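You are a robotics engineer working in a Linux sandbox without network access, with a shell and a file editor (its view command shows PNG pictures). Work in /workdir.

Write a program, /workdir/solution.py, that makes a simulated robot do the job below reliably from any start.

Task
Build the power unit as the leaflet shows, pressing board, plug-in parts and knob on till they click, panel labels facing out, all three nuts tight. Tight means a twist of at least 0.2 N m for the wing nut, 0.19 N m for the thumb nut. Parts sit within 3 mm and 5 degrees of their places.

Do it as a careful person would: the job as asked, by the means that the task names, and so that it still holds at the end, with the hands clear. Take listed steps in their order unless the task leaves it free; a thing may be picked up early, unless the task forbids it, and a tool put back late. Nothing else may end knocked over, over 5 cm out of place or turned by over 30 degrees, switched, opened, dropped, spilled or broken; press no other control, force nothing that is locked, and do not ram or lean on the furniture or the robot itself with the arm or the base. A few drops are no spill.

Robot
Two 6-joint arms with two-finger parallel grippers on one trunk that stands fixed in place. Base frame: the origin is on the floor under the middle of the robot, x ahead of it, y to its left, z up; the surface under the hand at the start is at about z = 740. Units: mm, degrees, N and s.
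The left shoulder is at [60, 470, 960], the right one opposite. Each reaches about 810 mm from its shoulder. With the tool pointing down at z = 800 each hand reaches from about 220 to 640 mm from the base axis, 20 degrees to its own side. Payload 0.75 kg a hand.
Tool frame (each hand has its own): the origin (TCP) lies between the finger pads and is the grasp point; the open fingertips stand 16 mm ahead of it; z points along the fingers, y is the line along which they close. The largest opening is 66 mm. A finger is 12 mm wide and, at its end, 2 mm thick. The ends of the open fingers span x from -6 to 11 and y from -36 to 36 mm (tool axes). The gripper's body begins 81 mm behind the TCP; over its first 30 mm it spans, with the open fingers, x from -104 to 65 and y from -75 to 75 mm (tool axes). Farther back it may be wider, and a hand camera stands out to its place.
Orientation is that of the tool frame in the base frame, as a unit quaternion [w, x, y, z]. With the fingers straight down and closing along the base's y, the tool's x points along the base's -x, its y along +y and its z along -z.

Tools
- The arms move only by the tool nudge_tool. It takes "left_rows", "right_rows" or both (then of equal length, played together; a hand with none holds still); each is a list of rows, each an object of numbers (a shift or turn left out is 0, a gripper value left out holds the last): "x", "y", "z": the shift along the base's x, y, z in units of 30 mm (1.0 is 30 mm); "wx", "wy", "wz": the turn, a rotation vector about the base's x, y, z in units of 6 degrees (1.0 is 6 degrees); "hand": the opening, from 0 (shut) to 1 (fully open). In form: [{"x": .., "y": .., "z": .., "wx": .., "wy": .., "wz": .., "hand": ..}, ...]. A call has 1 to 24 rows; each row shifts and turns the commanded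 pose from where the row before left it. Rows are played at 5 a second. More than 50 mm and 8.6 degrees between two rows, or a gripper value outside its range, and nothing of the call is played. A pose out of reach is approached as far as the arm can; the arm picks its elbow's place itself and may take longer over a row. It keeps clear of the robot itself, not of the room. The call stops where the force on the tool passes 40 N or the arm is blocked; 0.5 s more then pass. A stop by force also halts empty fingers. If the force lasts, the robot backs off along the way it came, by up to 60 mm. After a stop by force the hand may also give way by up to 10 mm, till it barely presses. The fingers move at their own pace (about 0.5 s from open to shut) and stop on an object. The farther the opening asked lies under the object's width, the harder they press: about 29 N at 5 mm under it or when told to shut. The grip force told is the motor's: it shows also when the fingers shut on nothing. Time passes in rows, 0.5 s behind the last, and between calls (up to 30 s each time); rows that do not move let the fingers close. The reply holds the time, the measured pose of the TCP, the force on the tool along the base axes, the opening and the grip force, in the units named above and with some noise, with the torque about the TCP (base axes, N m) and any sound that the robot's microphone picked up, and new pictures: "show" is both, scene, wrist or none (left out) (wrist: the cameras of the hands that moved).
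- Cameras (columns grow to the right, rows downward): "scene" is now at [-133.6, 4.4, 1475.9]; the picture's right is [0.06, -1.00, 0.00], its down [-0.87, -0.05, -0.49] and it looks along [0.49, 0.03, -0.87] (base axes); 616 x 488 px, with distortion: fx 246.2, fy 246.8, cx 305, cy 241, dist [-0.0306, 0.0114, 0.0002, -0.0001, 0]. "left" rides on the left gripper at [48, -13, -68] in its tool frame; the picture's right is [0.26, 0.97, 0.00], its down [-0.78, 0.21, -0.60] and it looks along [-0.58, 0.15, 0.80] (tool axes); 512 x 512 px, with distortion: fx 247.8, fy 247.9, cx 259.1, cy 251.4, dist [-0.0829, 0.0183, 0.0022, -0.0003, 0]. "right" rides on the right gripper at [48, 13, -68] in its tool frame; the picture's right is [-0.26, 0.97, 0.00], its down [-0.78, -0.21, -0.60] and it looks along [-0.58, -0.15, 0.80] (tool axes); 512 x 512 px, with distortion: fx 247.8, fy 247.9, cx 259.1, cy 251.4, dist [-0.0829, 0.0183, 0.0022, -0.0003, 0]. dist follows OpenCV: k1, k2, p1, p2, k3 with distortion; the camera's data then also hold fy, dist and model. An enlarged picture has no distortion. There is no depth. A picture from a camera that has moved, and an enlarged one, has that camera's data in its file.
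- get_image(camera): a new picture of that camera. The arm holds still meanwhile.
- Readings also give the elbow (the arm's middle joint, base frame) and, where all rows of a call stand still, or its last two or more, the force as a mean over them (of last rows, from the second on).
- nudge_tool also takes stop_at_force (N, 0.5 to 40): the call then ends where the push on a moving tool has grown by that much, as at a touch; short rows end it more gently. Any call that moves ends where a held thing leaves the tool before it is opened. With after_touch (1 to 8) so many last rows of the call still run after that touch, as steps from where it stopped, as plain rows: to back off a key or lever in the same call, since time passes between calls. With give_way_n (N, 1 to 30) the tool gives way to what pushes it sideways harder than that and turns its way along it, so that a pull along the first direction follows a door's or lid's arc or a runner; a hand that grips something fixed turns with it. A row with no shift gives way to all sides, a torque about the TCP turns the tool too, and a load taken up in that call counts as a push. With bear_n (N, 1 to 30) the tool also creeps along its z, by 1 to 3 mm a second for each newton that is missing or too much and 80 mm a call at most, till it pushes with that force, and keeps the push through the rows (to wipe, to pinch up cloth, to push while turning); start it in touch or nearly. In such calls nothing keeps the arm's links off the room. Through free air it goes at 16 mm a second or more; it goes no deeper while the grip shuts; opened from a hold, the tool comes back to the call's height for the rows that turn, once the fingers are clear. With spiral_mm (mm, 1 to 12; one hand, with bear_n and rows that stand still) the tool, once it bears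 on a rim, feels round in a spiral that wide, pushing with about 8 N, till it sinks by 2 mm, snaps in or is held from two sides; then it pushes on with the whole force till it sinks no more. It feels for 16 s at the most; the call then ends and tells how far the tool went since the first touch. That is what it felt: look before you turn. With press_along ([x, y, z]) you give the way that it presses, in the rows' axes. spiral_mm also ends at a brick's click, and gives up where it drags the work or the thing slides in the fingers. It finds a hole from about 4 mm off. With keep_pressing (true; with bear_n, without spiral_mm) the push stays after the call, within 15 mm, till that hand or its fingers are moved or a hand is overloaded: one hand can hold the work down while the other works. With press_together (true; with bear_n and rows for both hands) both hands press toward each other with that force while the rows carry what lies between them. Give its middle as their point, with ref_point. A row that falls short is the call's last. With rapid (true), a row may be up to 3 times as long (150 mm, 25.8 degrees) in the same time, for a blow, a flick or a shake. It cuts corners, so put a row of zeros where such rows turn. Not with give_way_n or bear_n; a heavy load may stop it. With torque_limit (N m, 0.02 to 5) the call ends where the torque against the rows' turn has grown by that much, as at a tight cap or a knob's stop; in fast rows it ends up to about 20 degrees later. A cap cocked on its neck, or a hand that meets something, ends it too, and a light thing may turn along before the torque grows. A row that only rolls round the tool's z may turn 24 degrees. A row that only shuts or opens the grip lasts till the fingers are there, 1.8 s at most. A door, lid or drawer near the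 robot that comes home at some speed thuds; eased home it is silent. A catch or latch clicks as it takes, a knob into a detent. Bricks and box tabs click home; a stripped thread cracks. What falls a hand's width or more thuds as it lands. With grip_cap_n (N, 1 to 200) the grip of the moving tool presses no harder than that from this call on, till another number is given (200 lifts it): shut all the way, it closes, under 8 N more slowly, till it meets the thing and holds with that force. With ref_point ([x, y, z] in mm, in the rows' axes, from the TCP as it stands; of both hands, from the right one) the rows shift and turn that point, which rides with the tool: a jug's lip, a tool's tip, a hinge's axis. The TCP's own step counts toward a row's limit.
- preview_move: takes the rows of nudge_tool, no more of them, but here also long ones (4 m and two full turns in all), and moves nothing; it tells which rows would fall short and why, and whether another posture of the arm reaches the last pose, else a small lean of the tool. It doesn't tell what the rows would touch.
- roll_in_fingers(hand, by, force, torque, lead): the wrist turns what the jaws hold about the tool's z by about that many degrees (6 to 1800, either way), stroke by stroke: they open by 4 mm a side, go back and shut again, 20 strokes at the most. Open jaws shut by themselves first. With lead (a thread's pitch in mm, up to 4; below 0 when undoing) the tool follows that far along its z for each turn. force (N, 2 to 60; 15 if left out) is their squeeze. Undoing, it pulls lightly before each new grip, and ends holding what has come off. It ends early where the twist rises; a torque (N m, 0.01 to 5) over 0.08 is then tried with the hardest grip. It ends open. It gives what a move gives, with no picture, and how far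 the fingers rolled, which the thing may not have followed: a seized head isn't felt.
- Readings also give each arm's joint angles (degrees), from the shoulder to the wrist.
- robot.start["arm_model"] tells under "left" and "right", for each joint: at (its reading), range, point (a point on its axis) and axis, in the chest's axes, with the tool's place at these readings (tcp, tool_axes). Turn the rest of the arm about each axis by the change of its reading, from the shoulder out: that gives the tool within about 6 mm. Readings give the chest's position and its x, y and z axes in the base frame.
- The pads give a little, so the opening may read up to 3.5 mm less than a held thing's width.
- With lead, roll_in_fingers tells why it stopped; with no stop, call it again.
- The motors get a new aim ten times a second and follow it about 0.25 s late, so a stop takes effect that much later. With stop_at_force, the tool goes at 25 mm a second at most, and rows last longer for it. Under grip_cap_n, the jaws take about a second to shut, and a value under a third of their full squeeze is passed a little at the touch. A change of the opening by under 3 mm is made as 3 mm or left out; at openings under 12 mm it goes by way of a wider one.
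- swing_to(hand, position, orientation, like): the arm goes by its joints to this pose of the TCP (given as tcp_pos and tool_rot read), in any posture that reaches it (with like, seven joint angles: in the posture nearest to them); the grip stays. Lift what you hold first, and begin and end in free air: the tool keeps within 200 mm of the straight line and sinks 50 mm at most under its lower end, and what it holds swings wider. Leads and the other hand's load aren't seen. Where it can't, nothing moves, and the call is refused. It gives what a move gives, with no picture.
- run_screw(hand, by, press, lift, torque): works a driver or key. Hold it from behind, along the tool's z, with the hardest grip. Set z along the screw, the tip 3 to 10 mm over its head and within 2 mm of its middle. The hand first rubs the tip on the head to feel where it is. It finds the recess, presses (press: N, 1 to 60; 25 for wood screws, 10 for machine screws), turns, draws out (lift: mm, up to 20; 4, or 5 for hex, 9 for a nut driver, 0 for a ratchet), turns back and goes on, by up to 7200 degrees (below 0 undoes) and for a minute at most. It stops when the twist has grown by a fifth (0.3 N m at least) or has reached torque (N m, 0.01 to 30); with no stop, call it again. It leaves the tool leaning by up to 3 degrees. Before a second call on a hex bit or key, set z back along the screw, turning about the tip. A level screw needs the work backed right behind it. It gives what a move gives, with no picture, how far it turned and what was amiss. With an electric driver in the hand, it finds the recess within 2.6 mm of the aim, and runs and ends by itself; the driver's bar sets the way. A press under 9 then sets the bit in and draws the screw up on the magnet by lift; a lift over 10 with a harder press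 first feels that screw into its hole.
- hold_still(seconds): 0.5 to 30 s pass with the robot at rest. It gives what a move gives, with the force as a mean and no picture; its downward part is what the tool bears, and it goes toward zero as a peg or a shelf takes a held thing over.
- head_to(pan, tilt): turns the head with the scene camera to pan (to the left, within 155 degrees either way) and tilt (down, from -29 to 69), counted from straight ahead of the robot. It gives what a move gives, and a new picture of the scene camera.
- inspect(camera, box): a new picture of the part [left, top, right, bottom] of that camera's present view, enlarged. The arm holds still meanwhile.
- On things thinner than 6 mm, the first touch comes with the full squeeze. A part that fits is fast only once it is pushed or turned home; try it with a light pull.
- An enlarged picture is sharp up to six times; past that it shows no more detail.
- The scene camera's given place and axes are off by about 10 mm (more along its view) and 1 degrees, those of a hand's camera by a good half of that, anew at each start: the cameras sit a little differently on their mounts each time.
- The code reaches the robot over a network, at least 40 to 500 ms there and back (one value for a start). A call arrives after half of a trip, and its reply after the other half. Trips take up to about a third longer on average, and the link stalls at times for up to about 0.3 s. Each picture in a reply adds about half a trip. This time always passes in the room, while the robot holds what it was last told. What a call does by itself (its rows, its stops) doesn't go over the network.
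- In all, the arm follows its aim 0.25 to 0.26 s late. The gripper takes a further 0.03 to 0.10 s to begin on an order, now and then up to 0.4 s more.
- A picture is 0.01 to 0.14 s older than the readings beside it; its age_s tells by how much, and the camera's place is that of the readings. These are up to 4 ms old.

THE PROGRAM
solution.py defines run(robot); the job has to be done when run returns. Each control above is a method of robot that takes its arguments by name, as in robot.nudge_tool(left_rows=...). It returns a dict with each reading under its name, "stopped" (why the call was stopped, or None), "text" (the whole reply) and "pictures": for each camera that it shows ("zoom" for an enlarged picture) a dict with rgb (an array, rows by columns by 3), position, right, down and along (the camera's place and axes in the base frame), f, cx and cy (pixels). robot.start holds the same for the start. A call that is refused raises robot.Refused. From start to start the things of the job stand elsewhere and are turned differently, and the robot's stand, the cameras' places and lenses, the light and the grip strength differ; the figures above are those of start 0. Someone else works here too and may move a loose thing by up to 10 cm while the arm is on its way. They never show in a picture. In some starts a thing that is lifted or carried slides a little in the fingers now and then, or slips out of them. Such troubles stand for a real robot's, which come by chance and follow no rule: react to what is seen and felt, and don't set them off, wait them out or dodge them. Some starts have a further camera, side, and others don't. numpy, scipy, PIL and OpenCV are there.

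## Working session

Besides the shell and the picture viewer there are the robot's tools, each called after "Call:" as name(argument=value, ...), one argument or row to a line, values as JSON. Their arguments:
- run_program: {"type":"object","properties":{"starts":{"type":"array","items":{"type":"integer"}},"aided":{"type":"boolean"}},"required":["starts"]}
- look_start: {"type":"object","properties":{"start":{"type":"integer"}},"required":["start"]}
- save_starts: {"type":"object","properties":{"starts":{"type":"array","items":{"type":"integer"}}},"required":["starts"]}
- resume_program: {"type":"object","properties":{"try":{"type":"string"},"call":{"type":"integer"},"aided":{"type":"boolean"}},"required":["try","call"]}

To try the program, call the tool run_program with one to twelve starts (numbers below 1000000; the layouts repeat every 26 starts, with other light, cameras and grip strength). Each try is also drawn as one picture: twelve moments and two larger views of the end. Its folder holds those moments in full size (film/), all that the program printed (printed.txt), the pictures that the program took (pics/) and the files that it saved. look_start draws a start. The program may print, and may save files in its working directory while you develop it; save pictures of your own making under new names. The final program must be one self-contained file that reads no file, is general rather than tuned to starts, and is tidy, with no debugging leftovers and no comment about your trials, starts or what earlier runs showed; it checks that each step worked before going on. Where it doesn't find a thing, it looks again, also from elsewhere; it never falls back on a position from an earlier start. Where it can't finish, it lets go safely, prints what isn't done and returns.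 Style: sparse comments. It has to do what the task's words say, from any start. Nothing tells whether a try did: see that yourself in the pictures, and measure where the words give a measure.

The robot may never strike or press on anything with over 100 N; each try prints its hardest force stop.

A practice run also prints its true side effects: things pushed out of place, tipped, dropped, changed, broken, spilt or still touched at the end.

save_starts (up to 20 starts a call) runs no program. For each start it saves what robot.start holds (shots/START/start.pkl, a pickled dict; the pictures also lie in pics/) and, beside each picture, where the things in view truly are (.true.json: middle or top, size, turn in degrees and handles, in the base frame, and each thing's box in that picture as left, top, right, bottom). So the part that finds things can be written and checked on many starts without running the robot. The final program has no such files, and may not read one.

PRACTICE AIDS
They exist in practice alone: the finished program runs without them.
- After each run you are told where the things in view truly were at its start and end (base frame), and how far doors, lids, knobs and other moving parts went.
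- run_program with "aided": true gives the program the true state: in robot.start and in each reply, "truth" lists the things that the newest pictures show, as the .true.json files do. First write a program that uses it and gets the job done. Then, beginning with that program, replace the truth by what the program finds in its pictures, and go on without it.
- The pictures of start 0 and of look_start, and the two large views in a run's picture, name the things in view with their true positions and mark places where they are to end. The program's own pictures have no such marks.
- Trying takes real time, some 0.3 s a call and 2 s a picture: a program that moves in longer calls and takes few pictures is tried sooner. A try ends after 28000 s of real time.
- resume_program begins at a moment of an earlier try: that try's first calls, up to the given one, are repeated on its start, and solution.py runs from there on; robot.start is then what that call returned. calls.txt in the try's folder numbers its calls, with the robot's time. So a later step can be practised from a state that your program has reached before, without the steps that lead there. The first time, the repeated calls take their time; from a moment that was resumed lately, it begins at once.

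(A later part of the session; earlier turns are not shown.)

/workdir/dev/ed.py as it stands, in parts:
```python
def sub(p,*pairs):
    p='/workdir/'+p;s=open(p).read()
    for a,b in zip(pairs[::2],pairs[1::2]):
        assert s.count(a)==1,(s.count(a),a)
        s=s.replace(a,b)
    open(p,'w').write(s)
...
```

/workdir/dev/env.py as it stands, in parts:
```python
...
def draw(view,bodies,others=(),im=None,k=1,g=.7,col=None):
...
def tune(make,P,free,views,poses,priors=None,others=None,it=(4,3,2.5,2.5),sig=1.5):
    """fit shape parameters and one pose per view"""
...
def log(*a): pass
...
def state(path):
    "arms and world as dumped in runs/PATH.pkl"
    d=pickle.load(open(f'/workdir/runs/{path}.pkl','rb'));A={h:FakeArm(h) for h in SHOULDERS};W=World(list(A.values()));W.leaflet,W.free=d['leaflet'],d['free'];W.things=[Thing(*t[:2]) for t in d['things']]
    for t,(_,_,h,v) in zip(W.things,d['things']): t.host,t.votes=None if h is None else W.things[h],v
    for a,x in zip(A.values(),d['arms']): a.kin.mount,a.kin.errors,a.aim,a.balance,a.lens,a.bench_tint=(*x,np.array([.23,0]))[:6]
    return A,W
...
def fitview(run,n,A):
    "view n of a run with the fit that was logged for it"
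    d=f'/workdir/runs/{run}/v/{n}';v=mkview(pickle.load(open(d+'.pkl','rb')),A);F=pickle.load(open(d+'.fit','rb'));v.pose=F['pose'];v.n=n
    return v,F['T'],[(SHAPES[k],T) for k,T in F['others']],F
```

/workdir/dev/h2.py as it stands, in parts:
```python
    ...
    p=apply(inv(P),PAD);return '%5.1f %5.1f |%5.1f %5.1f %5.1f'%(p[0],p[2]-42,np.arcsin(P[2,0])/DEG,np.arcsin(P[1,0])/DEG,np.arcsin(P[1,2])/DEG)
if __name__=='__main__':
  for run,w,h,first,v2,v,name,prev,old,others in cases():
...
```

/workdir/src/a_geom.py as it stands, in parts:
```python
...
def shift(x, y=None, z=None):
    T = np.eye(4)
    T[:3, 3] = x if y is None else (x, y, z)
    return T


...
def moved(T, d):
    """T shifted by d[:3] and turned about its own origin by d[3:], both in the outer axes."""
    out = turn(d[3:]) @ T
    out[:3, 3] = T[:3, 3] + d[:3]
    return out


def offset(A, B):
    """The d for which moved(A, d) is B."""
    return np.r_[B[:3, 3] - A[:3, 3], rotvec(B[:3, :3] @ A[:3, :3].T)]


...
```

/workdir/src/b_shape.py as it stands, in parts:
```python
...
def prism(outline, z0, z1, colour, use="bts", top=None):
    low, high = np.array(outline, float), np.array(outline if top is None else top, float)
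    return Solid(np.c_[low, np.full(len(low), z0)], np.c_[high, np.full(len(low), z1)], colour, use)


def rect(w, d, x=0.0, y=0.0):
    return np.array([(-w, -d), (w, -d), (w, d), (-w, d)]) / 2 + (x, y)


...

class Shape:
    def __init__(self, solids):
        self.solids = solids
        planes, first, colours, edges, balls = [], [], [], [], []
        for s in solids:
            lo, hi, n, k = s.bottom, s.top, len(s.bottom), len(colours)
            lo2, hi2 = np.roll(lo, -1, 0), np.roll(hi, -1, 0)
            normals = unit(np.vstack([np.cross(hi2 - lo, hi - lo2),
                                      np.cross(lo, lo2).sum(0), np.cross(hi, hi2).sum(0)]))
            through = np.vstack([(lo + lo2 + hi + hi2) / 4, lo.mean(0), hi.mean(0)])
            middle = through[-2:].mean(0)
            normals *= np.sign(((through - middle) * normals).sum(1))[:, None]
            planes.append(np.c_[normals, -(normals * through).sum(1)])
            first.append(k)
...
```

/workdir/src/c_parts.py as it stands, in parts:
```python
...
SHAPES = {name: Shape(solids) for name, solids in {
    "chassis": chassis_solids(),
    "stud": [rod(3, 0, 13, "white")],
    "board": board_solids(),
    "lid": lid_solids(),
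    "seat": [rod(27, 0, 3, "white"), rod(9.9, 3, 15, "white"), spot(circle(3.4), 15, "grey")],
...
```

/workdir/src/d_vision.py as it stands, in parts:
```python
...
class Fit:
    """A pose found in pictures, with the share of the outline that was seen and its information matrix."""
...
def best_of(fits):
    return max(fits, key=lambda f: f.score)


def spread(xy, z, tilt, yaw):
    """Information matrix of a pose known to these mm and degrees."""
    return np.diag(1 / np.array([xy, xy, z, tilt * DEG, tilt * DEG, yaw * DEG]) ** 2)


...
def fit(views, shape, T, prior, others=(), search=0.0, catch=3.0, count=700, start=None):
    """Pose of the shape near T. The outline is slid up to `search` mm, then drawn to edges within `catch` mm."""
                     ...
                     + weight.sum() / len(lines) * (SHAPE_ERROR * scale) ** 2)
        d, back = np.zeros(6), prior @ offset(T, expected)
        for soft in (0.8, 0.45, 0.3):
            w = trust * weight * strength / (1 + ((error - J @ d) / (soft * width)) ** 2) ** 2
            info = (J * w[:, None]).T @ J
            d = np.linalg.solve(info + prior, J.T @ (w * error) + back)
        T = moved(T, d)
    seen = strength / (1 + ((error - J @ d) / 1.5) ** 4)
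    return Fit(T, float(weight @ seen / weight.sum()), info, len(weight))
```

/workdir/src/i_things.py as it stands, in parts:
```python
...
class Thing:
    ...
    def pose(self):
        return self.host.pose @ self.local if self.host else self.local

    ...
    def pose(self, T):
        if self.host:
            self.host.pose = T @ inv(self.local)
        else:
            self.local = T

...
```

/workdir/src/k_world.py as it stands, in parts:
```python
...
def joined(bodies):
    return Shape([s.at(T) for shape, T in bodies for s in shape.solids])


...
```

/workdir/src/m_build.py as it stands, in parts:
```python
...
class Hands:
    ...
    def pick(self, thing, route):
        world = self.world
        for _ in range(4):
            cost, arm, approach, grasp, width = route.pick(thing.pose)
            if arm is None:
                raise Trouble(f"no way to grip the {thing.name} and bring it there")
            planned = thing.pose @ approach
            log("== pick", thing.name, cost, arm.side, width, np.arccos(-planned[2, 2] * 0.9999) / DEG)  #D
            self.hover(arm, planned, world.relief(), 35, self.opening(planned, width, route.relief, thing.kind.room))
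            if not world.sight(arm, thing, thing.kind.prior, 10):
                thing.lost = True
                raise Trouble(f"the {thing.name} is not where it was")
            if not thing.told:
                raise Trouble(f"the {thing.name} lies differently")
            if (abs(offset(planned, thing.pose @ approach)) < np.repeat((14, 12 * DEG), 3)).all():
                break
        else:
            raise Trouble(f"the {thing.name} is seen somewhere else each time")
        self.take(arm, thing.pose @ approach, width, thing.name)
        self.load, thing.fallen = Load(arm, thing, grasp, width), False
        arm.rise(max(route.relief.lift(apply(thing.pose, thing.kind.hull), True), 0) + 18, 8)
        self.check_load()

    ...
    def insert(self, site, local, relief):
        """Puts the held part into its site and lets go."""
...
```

```bash
cd /workdir && sed -n 120,128p src/c_parts.py; cat dev/env.py | cut -c1-220 | head -60; cat dev/h1.py | cut -c1-220
```

```text
    "wing nut": wing_nut_solids(),
    "choke": [*plug(32, 28, 5, "black"), rod(12.6, 7, 20.5, "yellow"), spot(circle(5.7), 20.5, "copper")],
    "capacitor": capacitor_solids(),
    "heat sink": [prism(rect(50, 30), 0, 6, "black", "bs"),
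                  *[prism(rect(1.6, 30, 6.05 * k), 6, 31.8, "black", "ts" if abs(k) == 4 else "") for k in range(-4, 5)]],
    "relay": relay_solids(),
    "fuse": fuse_solids(),
    "terminal block": terminal_solids(),
    "fan": [prism(rect(15, 50), 0, 50, "black"), spot(rect(8, 16, -25), 7.5, "white").at(ry(90 * DEG))],
import glob,pickle,json,sys,time
for _f in sorted(glob.glob('/workdir/src/*.py')): exec(compile(open(_f).read(),_f,'exec'))
sys.path.insert(0,'/workdir/dev')
from vis import stitch,save,grid,bright,plot
np.set_printoptions(precision=2,suppress=True,linewidth=200)
def draw(view,bodies,others=(),im=None,k=1,g=.7,col=None):
    if im is None: im=cv2.resize(bright(view.rgb,g),None,fx=k,fy=k,interpolation=cv2.INTER_CUBIC)
    for i,(s,T) in enumerate(bodies):
        if len(s.a)==0: continue
        o=Outline(view,s,T,[b for j,b in enumerate(bodies) if j!=i]+list(others),2500)
        if not len(o): continue
        for p,sg in zip(o.place(T)[0],o.signed):
            cv2.circle(im,tuple(int(x) for x in ((p+.5)*k-.5)*16),10,col or ((255,0,0) if sg else (255,0,255)),-1,cv2.LINE_AA,4)
    return im
def lab(im,t):
    im=np.ascontiguousarray(im);cv2.putText(im,str(t),(3,16),0,.55,(0,0,0),4);cv2.putText(im,str(t),(3,16),0,.55,(255,255,0),1);return im
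def ortho(views,poses,x0,x1,y0,y1,z,k=6,step=10,g=.8):
    Y,X=np.mgrid[y1:y0:-1/k,x0:x1:1/k];ims=[]
    for v,T in zip(views,poses):
        uv=v.project(apply(T,np.stack([X,Y,X*0+z],-1))).astype(np.float32)
        im=cv2.remap(v.rgb,uv[...,0],uv[...,1],cv2.INTER_CUBIC).astype(np.float32);im[~v.inside(uv)]=np.nan;ims.append(im)
    im=bright(np.nan_to_num(np.nanmedian(ims,0) if len(ims)>1 else ims[0]),g)
    for x in np.arange(np.ceil(x0/step)*step,x1,step):
        cv2.putText(im,'%g'%x,(int((x-x0)*k)-8,12),0,.4,(255,255,0),1)
        for y in np.arange(np.ceil(y0/step)*step,y1,step):
            cv2.drawMarker(im,(int(round((x-x0)*k)),int(round((y1-y)*k))),(255,0,0),0,5);cv2.putText(im,'%g'%y,(0,int((y1-y)*k)+4),0,.4,(255,255,0),1)
    return im
def tune(make,P,free,views,poses,priors=None,others=None,it=(4,3,2.5,2.5),sig=1.5):
    """fit shape parameters and one pose per view"""
    P=dict(P);poses=list(poses);p0=list(poses);P0=dict(P)
    for width in it:
        sh=make(P);alt=[make({**P,k:P[k]+.01}) for k in free];n=len(free);N=n+6*len(views)
        H=np.zeros((N,N));g=np.zeros(N);sc=[]
        H[:n,:n]=np.eye(n)/sig**2;g[:n]=[(P0[k]-P[k])/sig**2 for k in free]
        for i,(v,T) in enumerate(zip(views,poses)):
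            o=Outline(v,sh,T,others[i] if others else getattr(v,'hand',()),2500);s=slice(n+6*i,n+6*i+6)
            pr=spread(30,30,10,10) if priors is None else priors
            H[s,s]+=pr;g[s]+=pr@offset(T,p0[i])
            if len(o)<10: continue
            e,st,J=o.match(T,int(width+1),1,.7*width);A=np.zeros((len(e),N));A[:,s]=J
            for j,a in enumerate(alt):
                dp=((a.a-sh.a)[o.edge]*(1-o.along[:,None])+(a.b-sh.b)[o.edge]*o.along[:,None])/.01
                A[:,j]=((dp@T[:3,:3].T)*J[:,:3]).sum(1)
            w=o.weight*st/(1+(e/(.5*width))**2)**2*.3
            H+=(A*w[:,None]).T@A;g+=A.T@(w*e);sc.append(o.weight@(st/(1+(e/1.5)**4))/o.weight.sum())
        d=np.linalg.solve(H,g)
        for j,k in enumerate(free): P[k]+=d[j]
        poses=[moved(T,d[n+6*i:n+6*i+6]) for i,T in enumerate(poses)]
    sd=np.sqrt(np.diag(np.linalg.inv(H)))
    print('scores',np.array(sc));print(', '.join(f'{k}={P[k]:.2f}'+('?' if sd[j]>.3 else '') for j,k in enumerate(free)))
    return P,poses
def truth(s):
    T={}
    for t in json.load(open(f'/workdir/shots/{s}/pics/000_scene.true.json'))['things']: T[t['name']+('2' if t['name'] in T else '')]=t
    return T
def readpose(r,h):
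    q=r[h+'_tool_rot'];T=shift(r[h+'_tcp_pos']);T[:3,:3]=Rotation.from_quat([*q[1:],q[0]]).as_matrix();return T
class FakeArm:
    def __init__(s,side): s.balance=np.ones(3);s.side=side;s.kin=Kinematics(side);s.shoulder=shift(SHOULDERS[side])
    locate=Arm.locate
# replay of in-hand sightings with the present code; prints where it differs from the run
exec(open('/workdir/dev/env.py').read())
for run in sys.argv[1:]:
    d=f'/workdir/runs/{run}';L=[l.replace('[',' ').replace(']',' ').split() for l in open(d+'/log.txt')];L=[w for w in L if len(w)>2 and w[2] not in('play','TEXT','anchor')]
    load=None;cnt=0;t0=time.process_time()
    for i,w in enumerate(L):
        if w[2]=='####': A,W=state(f'{run}/state{w[0]}')
        if w[2]=='held':
            v,T,others,F=fitview(run,int(w[0]),A)
            if 'panel' in F['name']: continue
            arm=v.arm;arm.tool,arm.width=v.tool,v.width;arm.close_view=lambda *a:v;W.bodies=lambda *a:others;old=inv(v.tool)@T
            if L[i-1][2]=='grip':
                first=moved(old,-np.array(w[5:11],float)/U);th=Thing(F['name'],v.tool@first);load=Load(arm,th,inv(first),v.width)
            W.sight_held(load,0.1*(L[i-1][2]=='unit'));e=offset(old,load.pose)*U;cnt+=1
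            if norm(e[:3])>1 or norm(e[3:5])>2 or not load.seen: print(run[-2:],w[0],F['name'],L[i-1][2],w[3],round(load.score,2),load.seen,e.round(1),'from first',(offset(load.anchors[0],load.pose)*U).round(1))
    print(run,cnt,round(time.process_time()-t0))
```

```bash
cd /workdir && sed -n 60,100p dev/env.py | cut -c1-250; cat > dev/hs.py <<'EOF'
exec(open('/workdir/dev/env.py').read())
# heat sink views after a click: how far does a free fit land from the seat?
data=[]
for d in sorted(glob.glob('runs/04[34]*')):
    run=d[5:];L=[l.replace('[',' ').replace(']',' ').split() for l in open(d+'/log.txt')];L=[w for w in L if len(w)>2 and w[2] not in('play','TEXT','anchor')]
    for i,w in enumerate(L):
        if w[2]=='####' and w[4]=='8': A,W=state(f'{run}/state{w[0]}')
        if w[2:4]==['sight','heat'] and float(w[5])>.5:
            v,T,others,F=fitview(run,int(w[0]),A)
            if L[i+1][2]=='check':
                if L[i+1][-1]=='snap': data.append(('seat',run,v,moved(T,-np.array(L[i+1][3:9],float)/U),others))
            else: data.append(('bench',run,v,moved(T,-np.array(w[8:14],float)/U),others))
def model(inner,end,base,t=1.6,p=6.05,w=30,h=31.8): return Shape([prism(rect(50,30),0,6,'black',base),*[prism(rect(t,w,p*k),6,h,'black',end if abs(k)==4 else inner) for k in range(-4,5)]])
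if __name__=='__main__':
  for name,sh in dict(A=model('','ts','bs'),B=model('t','ts','bs'),C=model('t','t',''),D=model('ts','ts','bs'),E=model('ts','t','')).items():
    for kind,prior,search in(('seat',spread(2,2,3,3),4),('bench',KINDS['heat sink'].prior,10)):
        R=[]
        for k,run,v,T,others in data:
            if k!=kind: continue
            f=best_of(fit(v,sh,T,prior,others,r) for r in(search,0));R.append([f.score,*offset(T,f.pose)*U])
        R=np.array(R);print(name,kind,len(R),'score',R[:,0].mean().round(2),R[:,0].min().round(2),'rms',np.sqrt((R[:,1:]**2).mean(0)),'max',abs(R[:,1:]).max(0).round(1),'meanz',R[:,3].mean().round(2))
EOF
time python3 dev/hs.py
```

```text
    locate=Arm.locate
def mkview(l,A):
    v=View.__new__(View);v.rgb=cv2.imdecode(l['jpg'],1);v.f,v.c,v.read,v.q,v.width=l['f'],l['c'],l['read'],l['q'],l['width']
    v.size=np.array(v.rgb.shape[1::-1]);v.blurred={};v.shape=v.codes=None;v.arm=A[l['side']];return v.arm.locate(v)
def packview(v,**k): return dict(side=v.arm.side,jpg=cv2.imencode('.png',v.rgb)[1],f=v.f,c=v.c,read=v.read,q=v.q,width=v.width,**k)
def survey_data(s):
    L=pickle.load(open(glob.glob(f'/workdir/runs/01[78]_start{s}/log.pkl')[0],'rb'));A={h:FakeArm(h) for h in SHOULDERS}
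    try:
        for h,(m,e) in pickle.load(open(f'/workdir/dev/cal{s}.pkl','rb')).items(): A[h].kin.mount,A[h].kin.errors=m,e
    except FileNotFoundError: pass
    return A,[mkview(l,A) for l in L]
U=np.array([1,1,1,57.3,57.3,57.3])
def closeups():
    L,C=pickle.load(open('/workdir/runs/019_start18/log.pkl','rb'));A={h:FakeArm(h) for h in SHOULDERS};Z={}
    for h,(m,e) in C.items(): A[h].kin.mount,A[h].kin.errors=m,e
    for l in L: v=mkview(l,A);v.P=l.get('P');Z.setdefault(l['tag'],[]).append(v)
    return A,Z
def run_views(suffix,lo=0,hi=55,A=None):
    d=sorted(glob.glob(f'/workdir/runs/*{suffix}'))[-1];A=A or {h:FakeArm(h) for h in SHOULDERS};V=[]
    for n in sorted(int(os.path.basename(f)[:-4]) for f in glob.glob(d+'/v/*.pkl')):
        if lo<=n<=hi: V.append(mkview(pickle.load(open(f'{d}/v/{n}.pkl','rb')),A));V[-1].n=n
    return A,V
NOTES=[]
def note(*a): NOTES.extend(a)
def log(*a): pass
def snap(*a): pass
def load_world(s,A=None):
    C,TH,lf,fr=pickle.load(open(f'/workdir/dev/W{s}.pkl','rb'));A=A or [FakeArm(h) for h in SHOULDERS]
    for a in A: a.kin.mount,a.kin.errors=C[a.side]
    W=World(A);W.things=[Thing(n,T) for n,T in TH];W.leaflet,W.free=lf,fr;return W
def checkpoint(*a): pass
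def state(path):
    "arms and world as dumped in runs/PATH.pkl"
    d=pickle.load(open(f'/workdir/runs/{path}.pkl','rb'));A={h:FakeArm(h) for h in SHOULDERS};W=World(list(A.values()));W.leaflet,W.free=d['leaflet'],d['free'];W.things=[Thing(*t[:2]) for t in d['things']]
    for t,(_,_,h,v) in zip(W.things,d['things']): t.host,t.votes=None if h is None else W.things[h],v
    for a,x in zip(A.values(),d['arms']): a.kin.mount,a.kin.errors,a.aim,a.balance,a.lens,a.bench_tint=(*x,np.array([.23,0]))[:6]
    return A,W
def wrap(a): return (a+np.pi)%(2*np.pi)-np.pi
def fitview(run,n,A):
    "view n of a run with the fit that was logged for it"
    d=f'/workdir/runs/{run}/v/{n}';v=mkview(pickle.load(open(d+'.pkl','rb')),A);F=pickle.load(open(d+'.fit','rb'));v.pose=F['pose'];v.n=n
A seat 22 score 0.75 0.5 rms [0.33 0.34 0.69 0.4  0.54 0.33] max [1.1 0.9 1.3 1.  1.8 0.8] meanz 0.59
A bench 48 score 0.86 0.43 rms [1.01 1.8  1.4  0.44 0.26 0.38] max [2.7 8.  4.8 1.5 1.  0.9] meanz -0.49
B seat 22 score 0.85 0.71 rms [0.21 0.27 0.53 0.24 0.22 0.21] max [0.6 0.8 0.9 0.7 0.7 0.5] meanz 0.48
B bench 48 score 0.91 0.61 rms [1.01 1.26 0.53 0.18 0.16 0.37] max [2.9 6.1 1.7 0.7 0.5 0.9] meanz -0.05
C seat 22 score 0.89 0.75 rms [0.15 0.27 0.5  0.2  0.14 0.19] max [0.3 0.7 0.9 0.5 0.3 0.5] meanz 0.47
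C bench 48 score 0.96 0.7 rms [1.01 1.25 0.5  0.09 0.09 0.37] max [3.  6.1 1.6 0.3 0.3 0.9] meanz -0.02
D seat 22 score 0.83 0.65 rms [0.27 0.3  0.57 0.28 0.43 0.26] max [0.9 0.8 1.3 0.7 1.5 0.5] meanz 0.5
D bench 48 score 0.91 0.66 rms [1.02 0.91 0.53 0.17 0.14 0.38] max [2.9 2.6 1.6 0.6 0.4 0.9] meanz -0.06
E seat 22 score 0.87 0.66 rms [0.3  0.25 0.5  0.16 0.2  0.2 ] max [1.2 0.8 1.  0.3 0.4 0.5] meanz 0.47
E bench 48 score 0.96 0.75 rms [1.02 0.9  0.53 0.13 0.09 0.38] max [2.9 2.7 1.6 0.5 0.3 1. ] meanz -0.06
real	0m16.953s
user	0m16.302s
sys	0m0.305s
```

```bash
cd /workdir && cat > dev/hs2.py <<'EOF'
__name__='x';exec(open('/workdir/dev/hs.py').read())
rng=np.random.default_rng(0)
ref=model('ts','t','')
for name,sh in dict(C=model('t','t',''),E=model('ts','t',''),F=model('ts','ts','')).items():
  for kind,prior,search in(('seat',spread(2,2,3,3),4),('bench',KINDS['heat sink'].prior,10)):
    R=[]
    for k,run,v,T,others in data:
        if k!=kind: continue
        f=best_of(fit(v,sh,T,prior,others,r) for r in(search,0))
        s=[fit(v,sh,f.pose@shift(x,0,0),prior,others).score for x in(-6.05,6.05)]
        R.append([f.score,max(s)-f.score,norm(offset(T,f.pose)[:2])])
    R=np.array(R);print(name,kind,np.sort(R[:,1])[-9:].round(2),np.median(R[:,1]).round(2),R[R[:,1].argmax()])
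D=[d for d in data if d[0]=='bench'][::2]
P=[fit(v,ref,T,KINDS['heat sink'].prior,o,10).pose for _,_,v,T,o in D]
tune(lambda P:model('ts','t','',**P),dict(t=1.6,p=6.05,w=30,h=31.8),['t','p'],[d[2] for d in D],P,KINDS['heat sink'].prior)
EOF
time python3 dev/hs2.py; grep -n "fit(" src/h_find.py src/g_calibrate.py
```

```text
C seat [-0.14 -0.13 -0.12 -0.1  -0.09 -0.09 -0.09 -0.07 -0.03] -0.15 [ 0.75 -0.03  0.16]
C bench [-0.18 -0.17 -0.17 -0.17 -0.17 -0.16 -0.09  0.03  0.08] -0.2 [0.7  0.08 2.92]
E seat [-0.1  -0.08 -0.08 -0.08 -0.07 -0.06 -0.06 -0.06 -0.01] -0.11 [ 0.71 -0.01  0.3 ]
E bench [-0.11 -0.11 -0.1  -0.1  -0.08 -0.07  0.03  0.09  0.18] -0.14 [0.79 0.18 0.37]
F seat [-0.12 -0.12 -0.11 -0.1  -0.1  -0.1  -0.1  -0.09 -0.08] -0.13 [ 0.73 -0.08  0.28]
F bench [-0.14 -0.14 -0.13 -0.11 -0.1  -0.1  -0.02  0.08  0.25] -0.17 [0.73 0.25 0.36]
scores [0.94 0.97 0.98 0.99 0.96 0.93 0.99 0.98 0.99 0.78 0.99 0.99 0.97 0.98 0.98 0.97 0.95 0.95 0.97 0.99 0.95 0.95 0.97 0.96]
t=1.65, p=6.06
src/h_find.py:243:        f = fit(views, shape, T, prior, self.known, catch=3 + shape.radius / 15, count=250)
src/g_calibrate.py:25:        tries = [fit(lightest[k:k + 3], alone[0].shape, shift(MOUNTS[arm.side][:3, :3] @ (*aside, depth)), prior,
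src/g_calibrate.py:29:            found = fit(alone, alone[0].shape, np.eye(4), prior, catch=catch, count=400, start=found.pose)
src/g_calibrate.py:97:            f = fit(view, shape, T, spread(8, 8, 3, 3), others, catch=4, count=400)
real	0m19.052s
user	0m18.544s
sys	0m0.275s
```

```bash
cd /workdir && cat dev/ed.py; grep -n "SHAPES" src/c_parts.py; sed -n 1,12p src/c_parts.py; sed -n 128,145p src/c_parts.py
```

```text
def sub(p,*pairs):
    p='/workdir/'+p;s=open(p).read()
    for a,b in zip(pairs[::2],pairs[1::2]):
        assert s.count(a)==1,(s.count(a),a)
        s=s.replace(a,b)
    open(p,'w').write(s)
def cut(p,a,b,new):
    "replace from marker a up to (not including) marker b; b=None: to the end"
    p='/workdir/'+p;s=open(p).read();assert s.count(a)==1,(s.count(a),a);i=s.index(a);j=s.index(b,i+1) if b else len(s)
    open(p,'w').write(s[:i]+new+s[j:])
111:SHAPES = {name: Shape(solids) for name, solids in {


# ---------------------------------------------------------------- the parts
# Each stands on z = 0 as it sits in the unit: x along the unit, -y its front, keyed corner at +x +y.

def rod(r, z0, z1, colour, use="bts", x=0.0, y=0.0, r_top=None):
    outline = circle(r)
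    return prism(outline + (x, y), z0, z1, colour, use, outline * (r_top or r) / r + (x, y))


def spot(outline, z, colour):
    return prism(outline, z, z + 0.05, colour, "t")
    "fan": [prism(rect(15, 50), 0, 50, "black"), spot(rect(8, 16, -25), 7.5, "white").at(ry(90 * DEG))],
    "front panel": panel_solids("white", [spot(rect(80, 25.5, -55, 34.7), 1.1, "black"),
                                          spot(rect(228, 3.2, 0, 7), 1.1, "teal")]),
    "rear panel": panel_solids("black", [prism(rect(60, 30, 60, 30), -1.1, -1, "white", "b"),
                                         *[prism(rect(4, 40, x, 30), -1.1, 1.1, "grey", "bt") for x in range(-105, -48, 8)]]),
    "knob": [rod(12.1, 0, 17, "orange"), rod(3.4, -0.05, 0, "copper", "b")],
    "thumb nut": [rod(7.5, 0, 4, "brass", "b"), rod(12.6, 4, 13.8, "brass"), rod(3.35, -0.05, 13.85, "ink", "bt")],
    "rack": stand_solids(230, 66, 84, 20, 4.5, 20, 18),
    "fuse holder": stand_solids(84, 70, 19.5, 18, 9, 9, 17),
    "leaflet": [block(0, 350, -215, 215, -3, 0, "white").at(ry(-LEAFLET_LEAN))],
}.items()}


def finger_solids(side):
    """A finger in tool axes when shut: a triangular frame whose tip alone touches a held thing."""
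    def slab(outline, use, thick=1.65, taper=0.377):
        x, z = np.array(outline, float).T
        return Solid(np.c_[x, side * (0.04 + 0.101 * (TIP - z)), z],
```

```bash
cd /workdir && python3 - <<'EOF'
import sys;sys.path.insert(0,'dev')
from ed import *
sub('src/c_parts.py','''*[prism(rect(1.6, 30, 6.05 * k), 6, 31.8, "black", "ts" if abs(k) == 4 else "") for k in range(-4, 5)]],''',
 '''*[prism(rect(1.6, 30, 6.05 * k), 6, 32, "black", "ts" if abs(k) == 4 else "t") for k in range(-4, 5)]],''',
 '}.items()}\n','}.items()}\nSHAPES["heat sink"].repeats = (-6.05, 6.05)\n')
sub('src/b_shape.py','''class Shape:
    def __init__''','''class Shape:
    """Solids joined. One with a row of fins looks much the same when shifted along x by its `repeats`."""

    repeats = ()

    def __init__''')
sub('src/d_vision.py','''    return Fit(T, float(weight @ seen / weight.sum()), info, len(weight))
''','''    found = Fit(T, float(weight @ seen / weight.sum()), info, len(weight))
    for x in shape.repeats if start is None else ():
        other = fit(views, shape, expected, prior, others, 0, 1.5, count, T @ shift(x, 0, 0))
        found = other if other.score > found.score + 0.02 else found
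    return found
''')
EOF
cat > dev/hs3.py <<'EOF'
__name__='x';exec(open('/workdir/dev/hs.py').read())
rng=np.random.default_rng(0);sh=SHAPES['heat sink']
for kind,prior,search in(('seat',spread(2,2,3,3),4),('bench',KINDS['heat sink'].prior,10)):
    R=[]
    for k,run,v,T,others in data:
        if k!=kind: continue
        f=best_of(fit(v,sh,T,prior,others,r) for r in(search,0))
        g=best_of(fit(v,sh,shift(*rng.uniform(-1,1,2)*search*.6,0)@T,prior,others,r) for r in(search,0))
        R.append([f.score,*offset(T,f.pose)*U,norm(offset(f.pose,g.pose)[:3])])
    R=np.array(R);print(kind,len(R),'score',R[:,0].mean().round(2),R[:,0].min().round(2),'rms',np.sqrt((R[:,1:]**2).mean(0)),'max',abs(R[:,1:]).max(0).round(1),'meanz',R[:,3].mean().round(2))
EOF
python3 dev/hs3.py; sed "s/if 'panel' in F\['name'\]: continue/if F['name']!='heat sink': continue/; s/^    print(run,cnt.*//" dev/h1.py > /tmp/h1s.py; python3 /tmp/h1s.py $(ls runs | grep '^044')
```

```text
seat 22 score 0.84 0.71 rms [0.23 0.27 0.4  0.27 0.36 0.28 0.39] max [0.6 0.7 1.  0.7 1.2 0.8 1.3] meanz 0.31
bench 48 score 0.91 0.69 rms [1.28 2.65 0.59 0.17 0.16 0.37 0.04] max [ 6.1 16.1  1.9  0.7  0.4  0.9  0.3] meanz -0.26
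53 796 heat sink put 0.92 0.91 True [ 1.6  0.  -0.6  0.   2.5  0. ] from first [ 0.4  0.   0.1  0.   0.8 -0.2]
53 800 heat sink unit 0.91 0.94 True [ 1.6  0.  -0.6  0.   2.5  0. ] from first [ 0.4  0.   0.1  0.   0.8 -0.2]
53 813 heat sink push 0.85 0.87 True [ 1.6  0.  -0.6  0.   2.5  0. ] from first [ 0.3  0.   0.1  0.   0.8 -0.2]
53 815 heat sink push 0.84 0.82 True [ 1.6  0.  -0.6  0.   2.5  0. ] from first [ 0.4  0.   0.1  0.   0.8 -0.2]
57 955 heat sink unit 0.64 0.66 True [-0.8  0.1 -0.9 -0.  -1.7 -0. ] from first [-0.4  0.2 -0.1  0.  -0.2 -0.4]
57 996 heat sink unit 0.51 0.62 True [-1.8  0.1 -0.4  0.2 -3.   0. ] from first [-1.4  0.  -0.4  0.4 -2.8 -0.3]
65 848 heat sink grip 0.98 0.53 True [-3.2 -0.1  2.4  0.  -3.   0.3] from first [-0.2 -0.1 -0.2  0.   1.1  0.1]
65 851 heat sink put 0.93 0.6 True [-8.7 -0.1  0.9 -0.  -2.9  0.1] from first [-5.7 -0.1 -1.7 -0.   1.3 -0.1]
65 855 heat sink unit 0.69 0.68 True [-8.7 -0.1  0.9 -0.  -2.8  0.1] from first [-5.7 -0.1 -1.7 -0.   1.3 -0.1]
66 742 heat sink grip 0.91 0.6 True [-0.1 -0.1  1.1 -0.   3.1  0.1] from first [-2.1 -0.1  0.5 -0.  -3.1 -0.4]
66 744 heat sink put 0.78 0.85 True [ 4.8 -0.  -3.4  0.   7.3 -0.1] from first [ 2.8 -0.  -4.1  0.   1.2 -0.6]
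66 748 heat sink unit 0.83 0.85 True [ 4.7 -0.  -3.4  0.   7.4 -0.1] from first [ 2.8 -0.  -4.1  0.   1.2 -0.6]
66 764 heat sink push 0.81 0.82 True [ 4.7 -0.  -3.4  0.   7.4 -0.1] from first [ 2.8 -0.  -4.1  0.   1.1 -0.5]
66 766 heat sink push 0.81 0.81 True [ 4.6 -0.  -3.2  0.1  7.2 -0.1] from first [ 2.8 -0.  -4.1  0.   1.1 -0.5]
66 768 heat sink push 0.82 0.8 True [ 4.5 -0.  -3.2  0.1  7.2 -0.1] from first [ 2.8 -0.  -4.1  0.   1.  -0.5]
66 770 heat sink push 0.77 0.83 True [ 4.1 -0.  -2.9 -0.1  6.3 -0.2] from first [ 2.6 -0.  -4.2 -0.   0.6 -0.4]
74 870 heat sink grip 0.85 0.82 True [-0.  -0.  -1.3  0.1 -0.6 -0. ] from first [ 0.4  0.3 -2.3 -0.6 -0.5 -0. ]
74 872 heat sink put 0.77 0.79 True [-0.3 -0.   2.9  0.5  0.6  0.1] from first [ 0.7  0.1 -0.9 -0.1 -0.9 -0.3]
74 882 heat sink push 0.75 0.76 True [-1.8  0.4  2.3  1.  -1.8  0.9] from first [ 0.2  0.2 -0.7  0.  -1.6 -0.2]
74 884 heat sink push 0.76 0.74 True [-1.8  0.4  2.2  1.  -1.8  0.9] from first [ 0.2  0.2 -0.7  0.  -1.7 -0.2]
```

```bash
cd /workdir && cat > dev/hs4.py <<'EOF'
__name__='x';exec(open('/workdir/dev/hs.py').read())
sh=SHAPES['heat sink'];ims=[]
for k,run,v,T,others in data:
    if k!='bench': continue
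    f=best_of(fit(v,sh,T,KINDS['heat sink'].prior,others,r) for r in(10,0));d=offset(T,f.pose)*U
    if norm(d[:2])>3.5 or f.score<.75: print(run,v.n,round(f.score,2),d.round(1));ims.append(cv2.resize(lab(draw(v,[(sh,f.pose)],[*others,*v.hand]),run[-2:]+' %d'%v.n),(330,330)))
cv2.imwrite('pics/c1.png',np.hstack(ims)[...,::-1])
EOF
python3 dev/hs4.py
```

```text
043_start38 789 0.69 [-6.1 16.1 -0.1 -0.2 -0.1 -0.1]
044_start55 796 0.97 [ 0.   6.2  0.4  0.2  0.1 -0.1]
```

View /workdir/pics/c1.png

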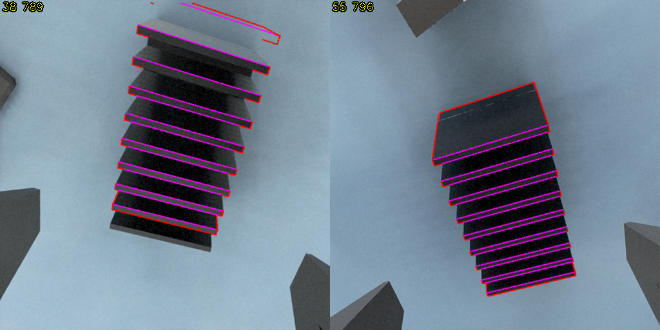

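```bash
cd /workdir && python3 - <<'EOF'
import sys;sys.path.insert(0,'dev')
from ed import *
sub('src/d_vision.py','''        other = fit(views, shape, expected, prior, others, 0, 1.5, count, T @ shift(x, 0, 0))
        found = other if other.score > found.score + 0.02 else found
''','''        for _ in range(4):
            other = fit(views, shape, expected, prior, others, 0, 1.5, count, found.pose @ shift(x, 0, 0))
            if other.score < found.score + 0.02:
                break
            found = other
''')
EOF
python3 dev/hs4.py; python3 dev/hs3.py
awk '$1>=95 && $1<=125' runs/044_start66/log.txt | cut -c1-140; awk '$1>=1436 && $1<=1446' runs/044_start74/log.txt | cut -c1-140;  awk '$1>=1196 && $1<=1210' runs/044_start68/log.txt | cut -c1-140; awk '$1>=1030 && $1<=1064' runs/044_start55/log.txt | cut -c1-140
```

```text
043_start38 789 0.84 [-3.1 10.9 -0.  -0.2 -0.  -0.1]
044_start55 796 0.97 [ 0.   6.2  0.4  0.2  0.1 -0.1]
seat 22 score 0.84 0.71 rms [0.23 0.27 0.4  0.27 0.36 0.28 0.39] max [0.6 0.7 1.  0.7 1.2 0.8 1.3] meanz 0.31
bench 48 score 0.91 0.79 rms [1.03 2.02 0.59 0.17 0.16 0.37 1.74] max [ 3.1 10.9  1.9  0.7  0.4  0.9 12. ] meanz -0.26
96 168 unit 0.79 574 [-0.1 -0.2 0.3 0.0 0.0 -0.0]
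96 168 == pick board 2.67 left 22 29.91
98 174 sight board 0.85 0.63 469 [0.1 0.5 -0.9 -0.1 -0.1 -0.1]
103 180 at [0.2 -1.1 3.5 -0.2 -0.2 -0.1]
103 180 !!! TROUBLE the fingers do not get down round the board
107 186 unit 0.82 559 [0.1 0.1 0.1 -0.1 -0.1 -0.0]
107 186 == pick board 2.98 left 22 30.01
109 191 sight board 0.87 0.61 585 [0.1 -0.0 0.1 -0.1 -0.1 0.0]
111 193 play 0.99
113 195 at [1.9 1.0 15.7 -0.1 0.0 0.1]
113 195 !!! TROUBLE the fingers do not get down round the board
117 201 unit 0.84 529 [-0.5 0.0 -0.1 -0.1 0.1 -0.1]
117 201 == pick board 3.60 left 22 30.13
120 209 sight board 0.87 0.60 465 [-0.2 -0.0 -0.3 0.1 0.0 -0.0]
124 215 at [-1.9 2.9 -2.8 1.1 0.9 -0.1]
125 216 grip 23.20 32.90
1436 1810 grip 23.60 33.10
1438 1811 held 0.86 541 [-0.0 0.1 -0.3 0.1 0.2 -0.0] 23.60
1438 1811 put 0.27 True [402.0 285.3 809.6]
1440 1814 held 0.76 547 [0.0 0.0 -0.0 0.0 -0.0 -0.0] 23.60
1441 1814 unit 0.44 222 [-0.0 -0.3 0.5 -0.1 0.3 -0.2]
1441 1814 !!! TROUBLE the unit is not where it was
1442 1816 == aside thumb nut
1442 1816 put 1.03 False [392.0 396.0 740.0]
1443 1821   TEXT stopped in row 17 (left hand): the held thing left the tool; the commanded pose is now the measured one
1443 1821 !!! TROUBLE the left arm fell short (stopped in row 17 (left hand): the held thing left the tool; the commanded pose is now the me
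1196 1521 grip 13.90 29.30
1198 1522 held 0.91 456 [-0.4 0.5 0.0 -0.2 0.0 -0.5] 13.90
1198 1522 put 1.20 False [300.0 -40.0 740.0]
1200 1526 held 0.89 447 [-0.0 0.0 0.0 0.0 -0.0 0.0] 13.90
1206 1532 down [2.1 0.2 6.5 0.3 -0.1 0.2]
1206 1532 !!! TROUBLE something is in the way of the fan
1208 1534 == aside fan
1208 1534 put 0.92 False [496.0 -144.0 740.0]
1210 1538 anchor [0.3 -0.8 4.9 1.2 0.4 0.8]
1210 1538 held 0.92 417 [0.3 -0.8 4.9 1.2 0.4 0.8] 13.90
1030 1702 wiggled [-0.3 -0.1 5.7 -0.2 0.4 -0.0]
1031 1704 sunk [-0.3 0.0 5.7 -0.1 0.4 -0.0]
1032 1707 wiggled [-0.3 0.1 5.7 -0.2 0.5 -0.2]
1033 1710 push 8 [-0.3 0.2 5.5 -0.3 0.5 -0.1] [-2.2 -3.7 7.8]
1034 1710 held 0.49 175 [0.6 -0.0 -0.2 -0.1 0.6 -0.6] 12.70
1035 1713 push 14 [-0.4 -0.4 5.5 -0.9 0.7 0.4] [2.1 5.0 7.6]
1036 1713 held 0.53 175 [0.0 0.0 0.0 0.0 0.0 -0.0] 12.70
1037 1716 push 20 [-0.5 -1.0 2.5 -1.2 0.8 0.5] [0.9 0.5 4.2]
1038 1716 held 0.48 123 [0.1 0.1 0.2 0.0 -0.3 0.1] 12.70
1039 1720 push 26 [-0.8 -1.2 2.3 -1.0 0.6 0.4] [3.5 6.0 6.8]
1040 1720 held 0.48 118 [-0.0 -0.0 -0.0 0.0 -0.0 0.0] 12.70
1044 1726 unit 0.54 349 [0.2 0.4 -0.2 0.1 0.1 0.1]
1045 1726 sight fuse 0.83 0.82 370 [0.4 0.4 1.1 -7.1 3.6 -0.8]
1045 1726 check [-0.6 -1.1 3.6 -8.2 4.1 -0.4] 
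1054 1740 press 12 [0.1 2.9 -0.1 0.1 -0.1 0.1] [-2.2 -1.8 9.8]
1055 1742 press 18 [0.1 2.8 -0.2 -0.0 0.2 0.1] [-1.9 -2.9 9.0]
1056 1745 press 24 [0.1 2.8 -0.2 0.0 0.2 0.1] [-0.5 -0.5 6.9]
1057 1748 press 29 [0.3 2.8 -0.0 -0.1 0.4 -0.0] [-5.4 -10.7 5.4]
1058 1751 press 34 [0.3 2.6 -0.1 -0.1 0.5 -0.1] [-4.0 -9.4 5.9]
1062 1755 unit 0.57 427 [-0.0 0.3 0.1 0.1 0.1 -0.0]
1063 1755 sight fuse 0.90 0.83 413 [-0.6 -0.5 0.4 -0.8 0.3 -0.1]
1063 1755 check [-1.2 -1.9 3.8 -9.0 4.3 -0.5] 
1063 1755 !!! TROUBLE the fuse does not sit right
1064 1758 == pick fuse 0.54 left 14 10.09
```

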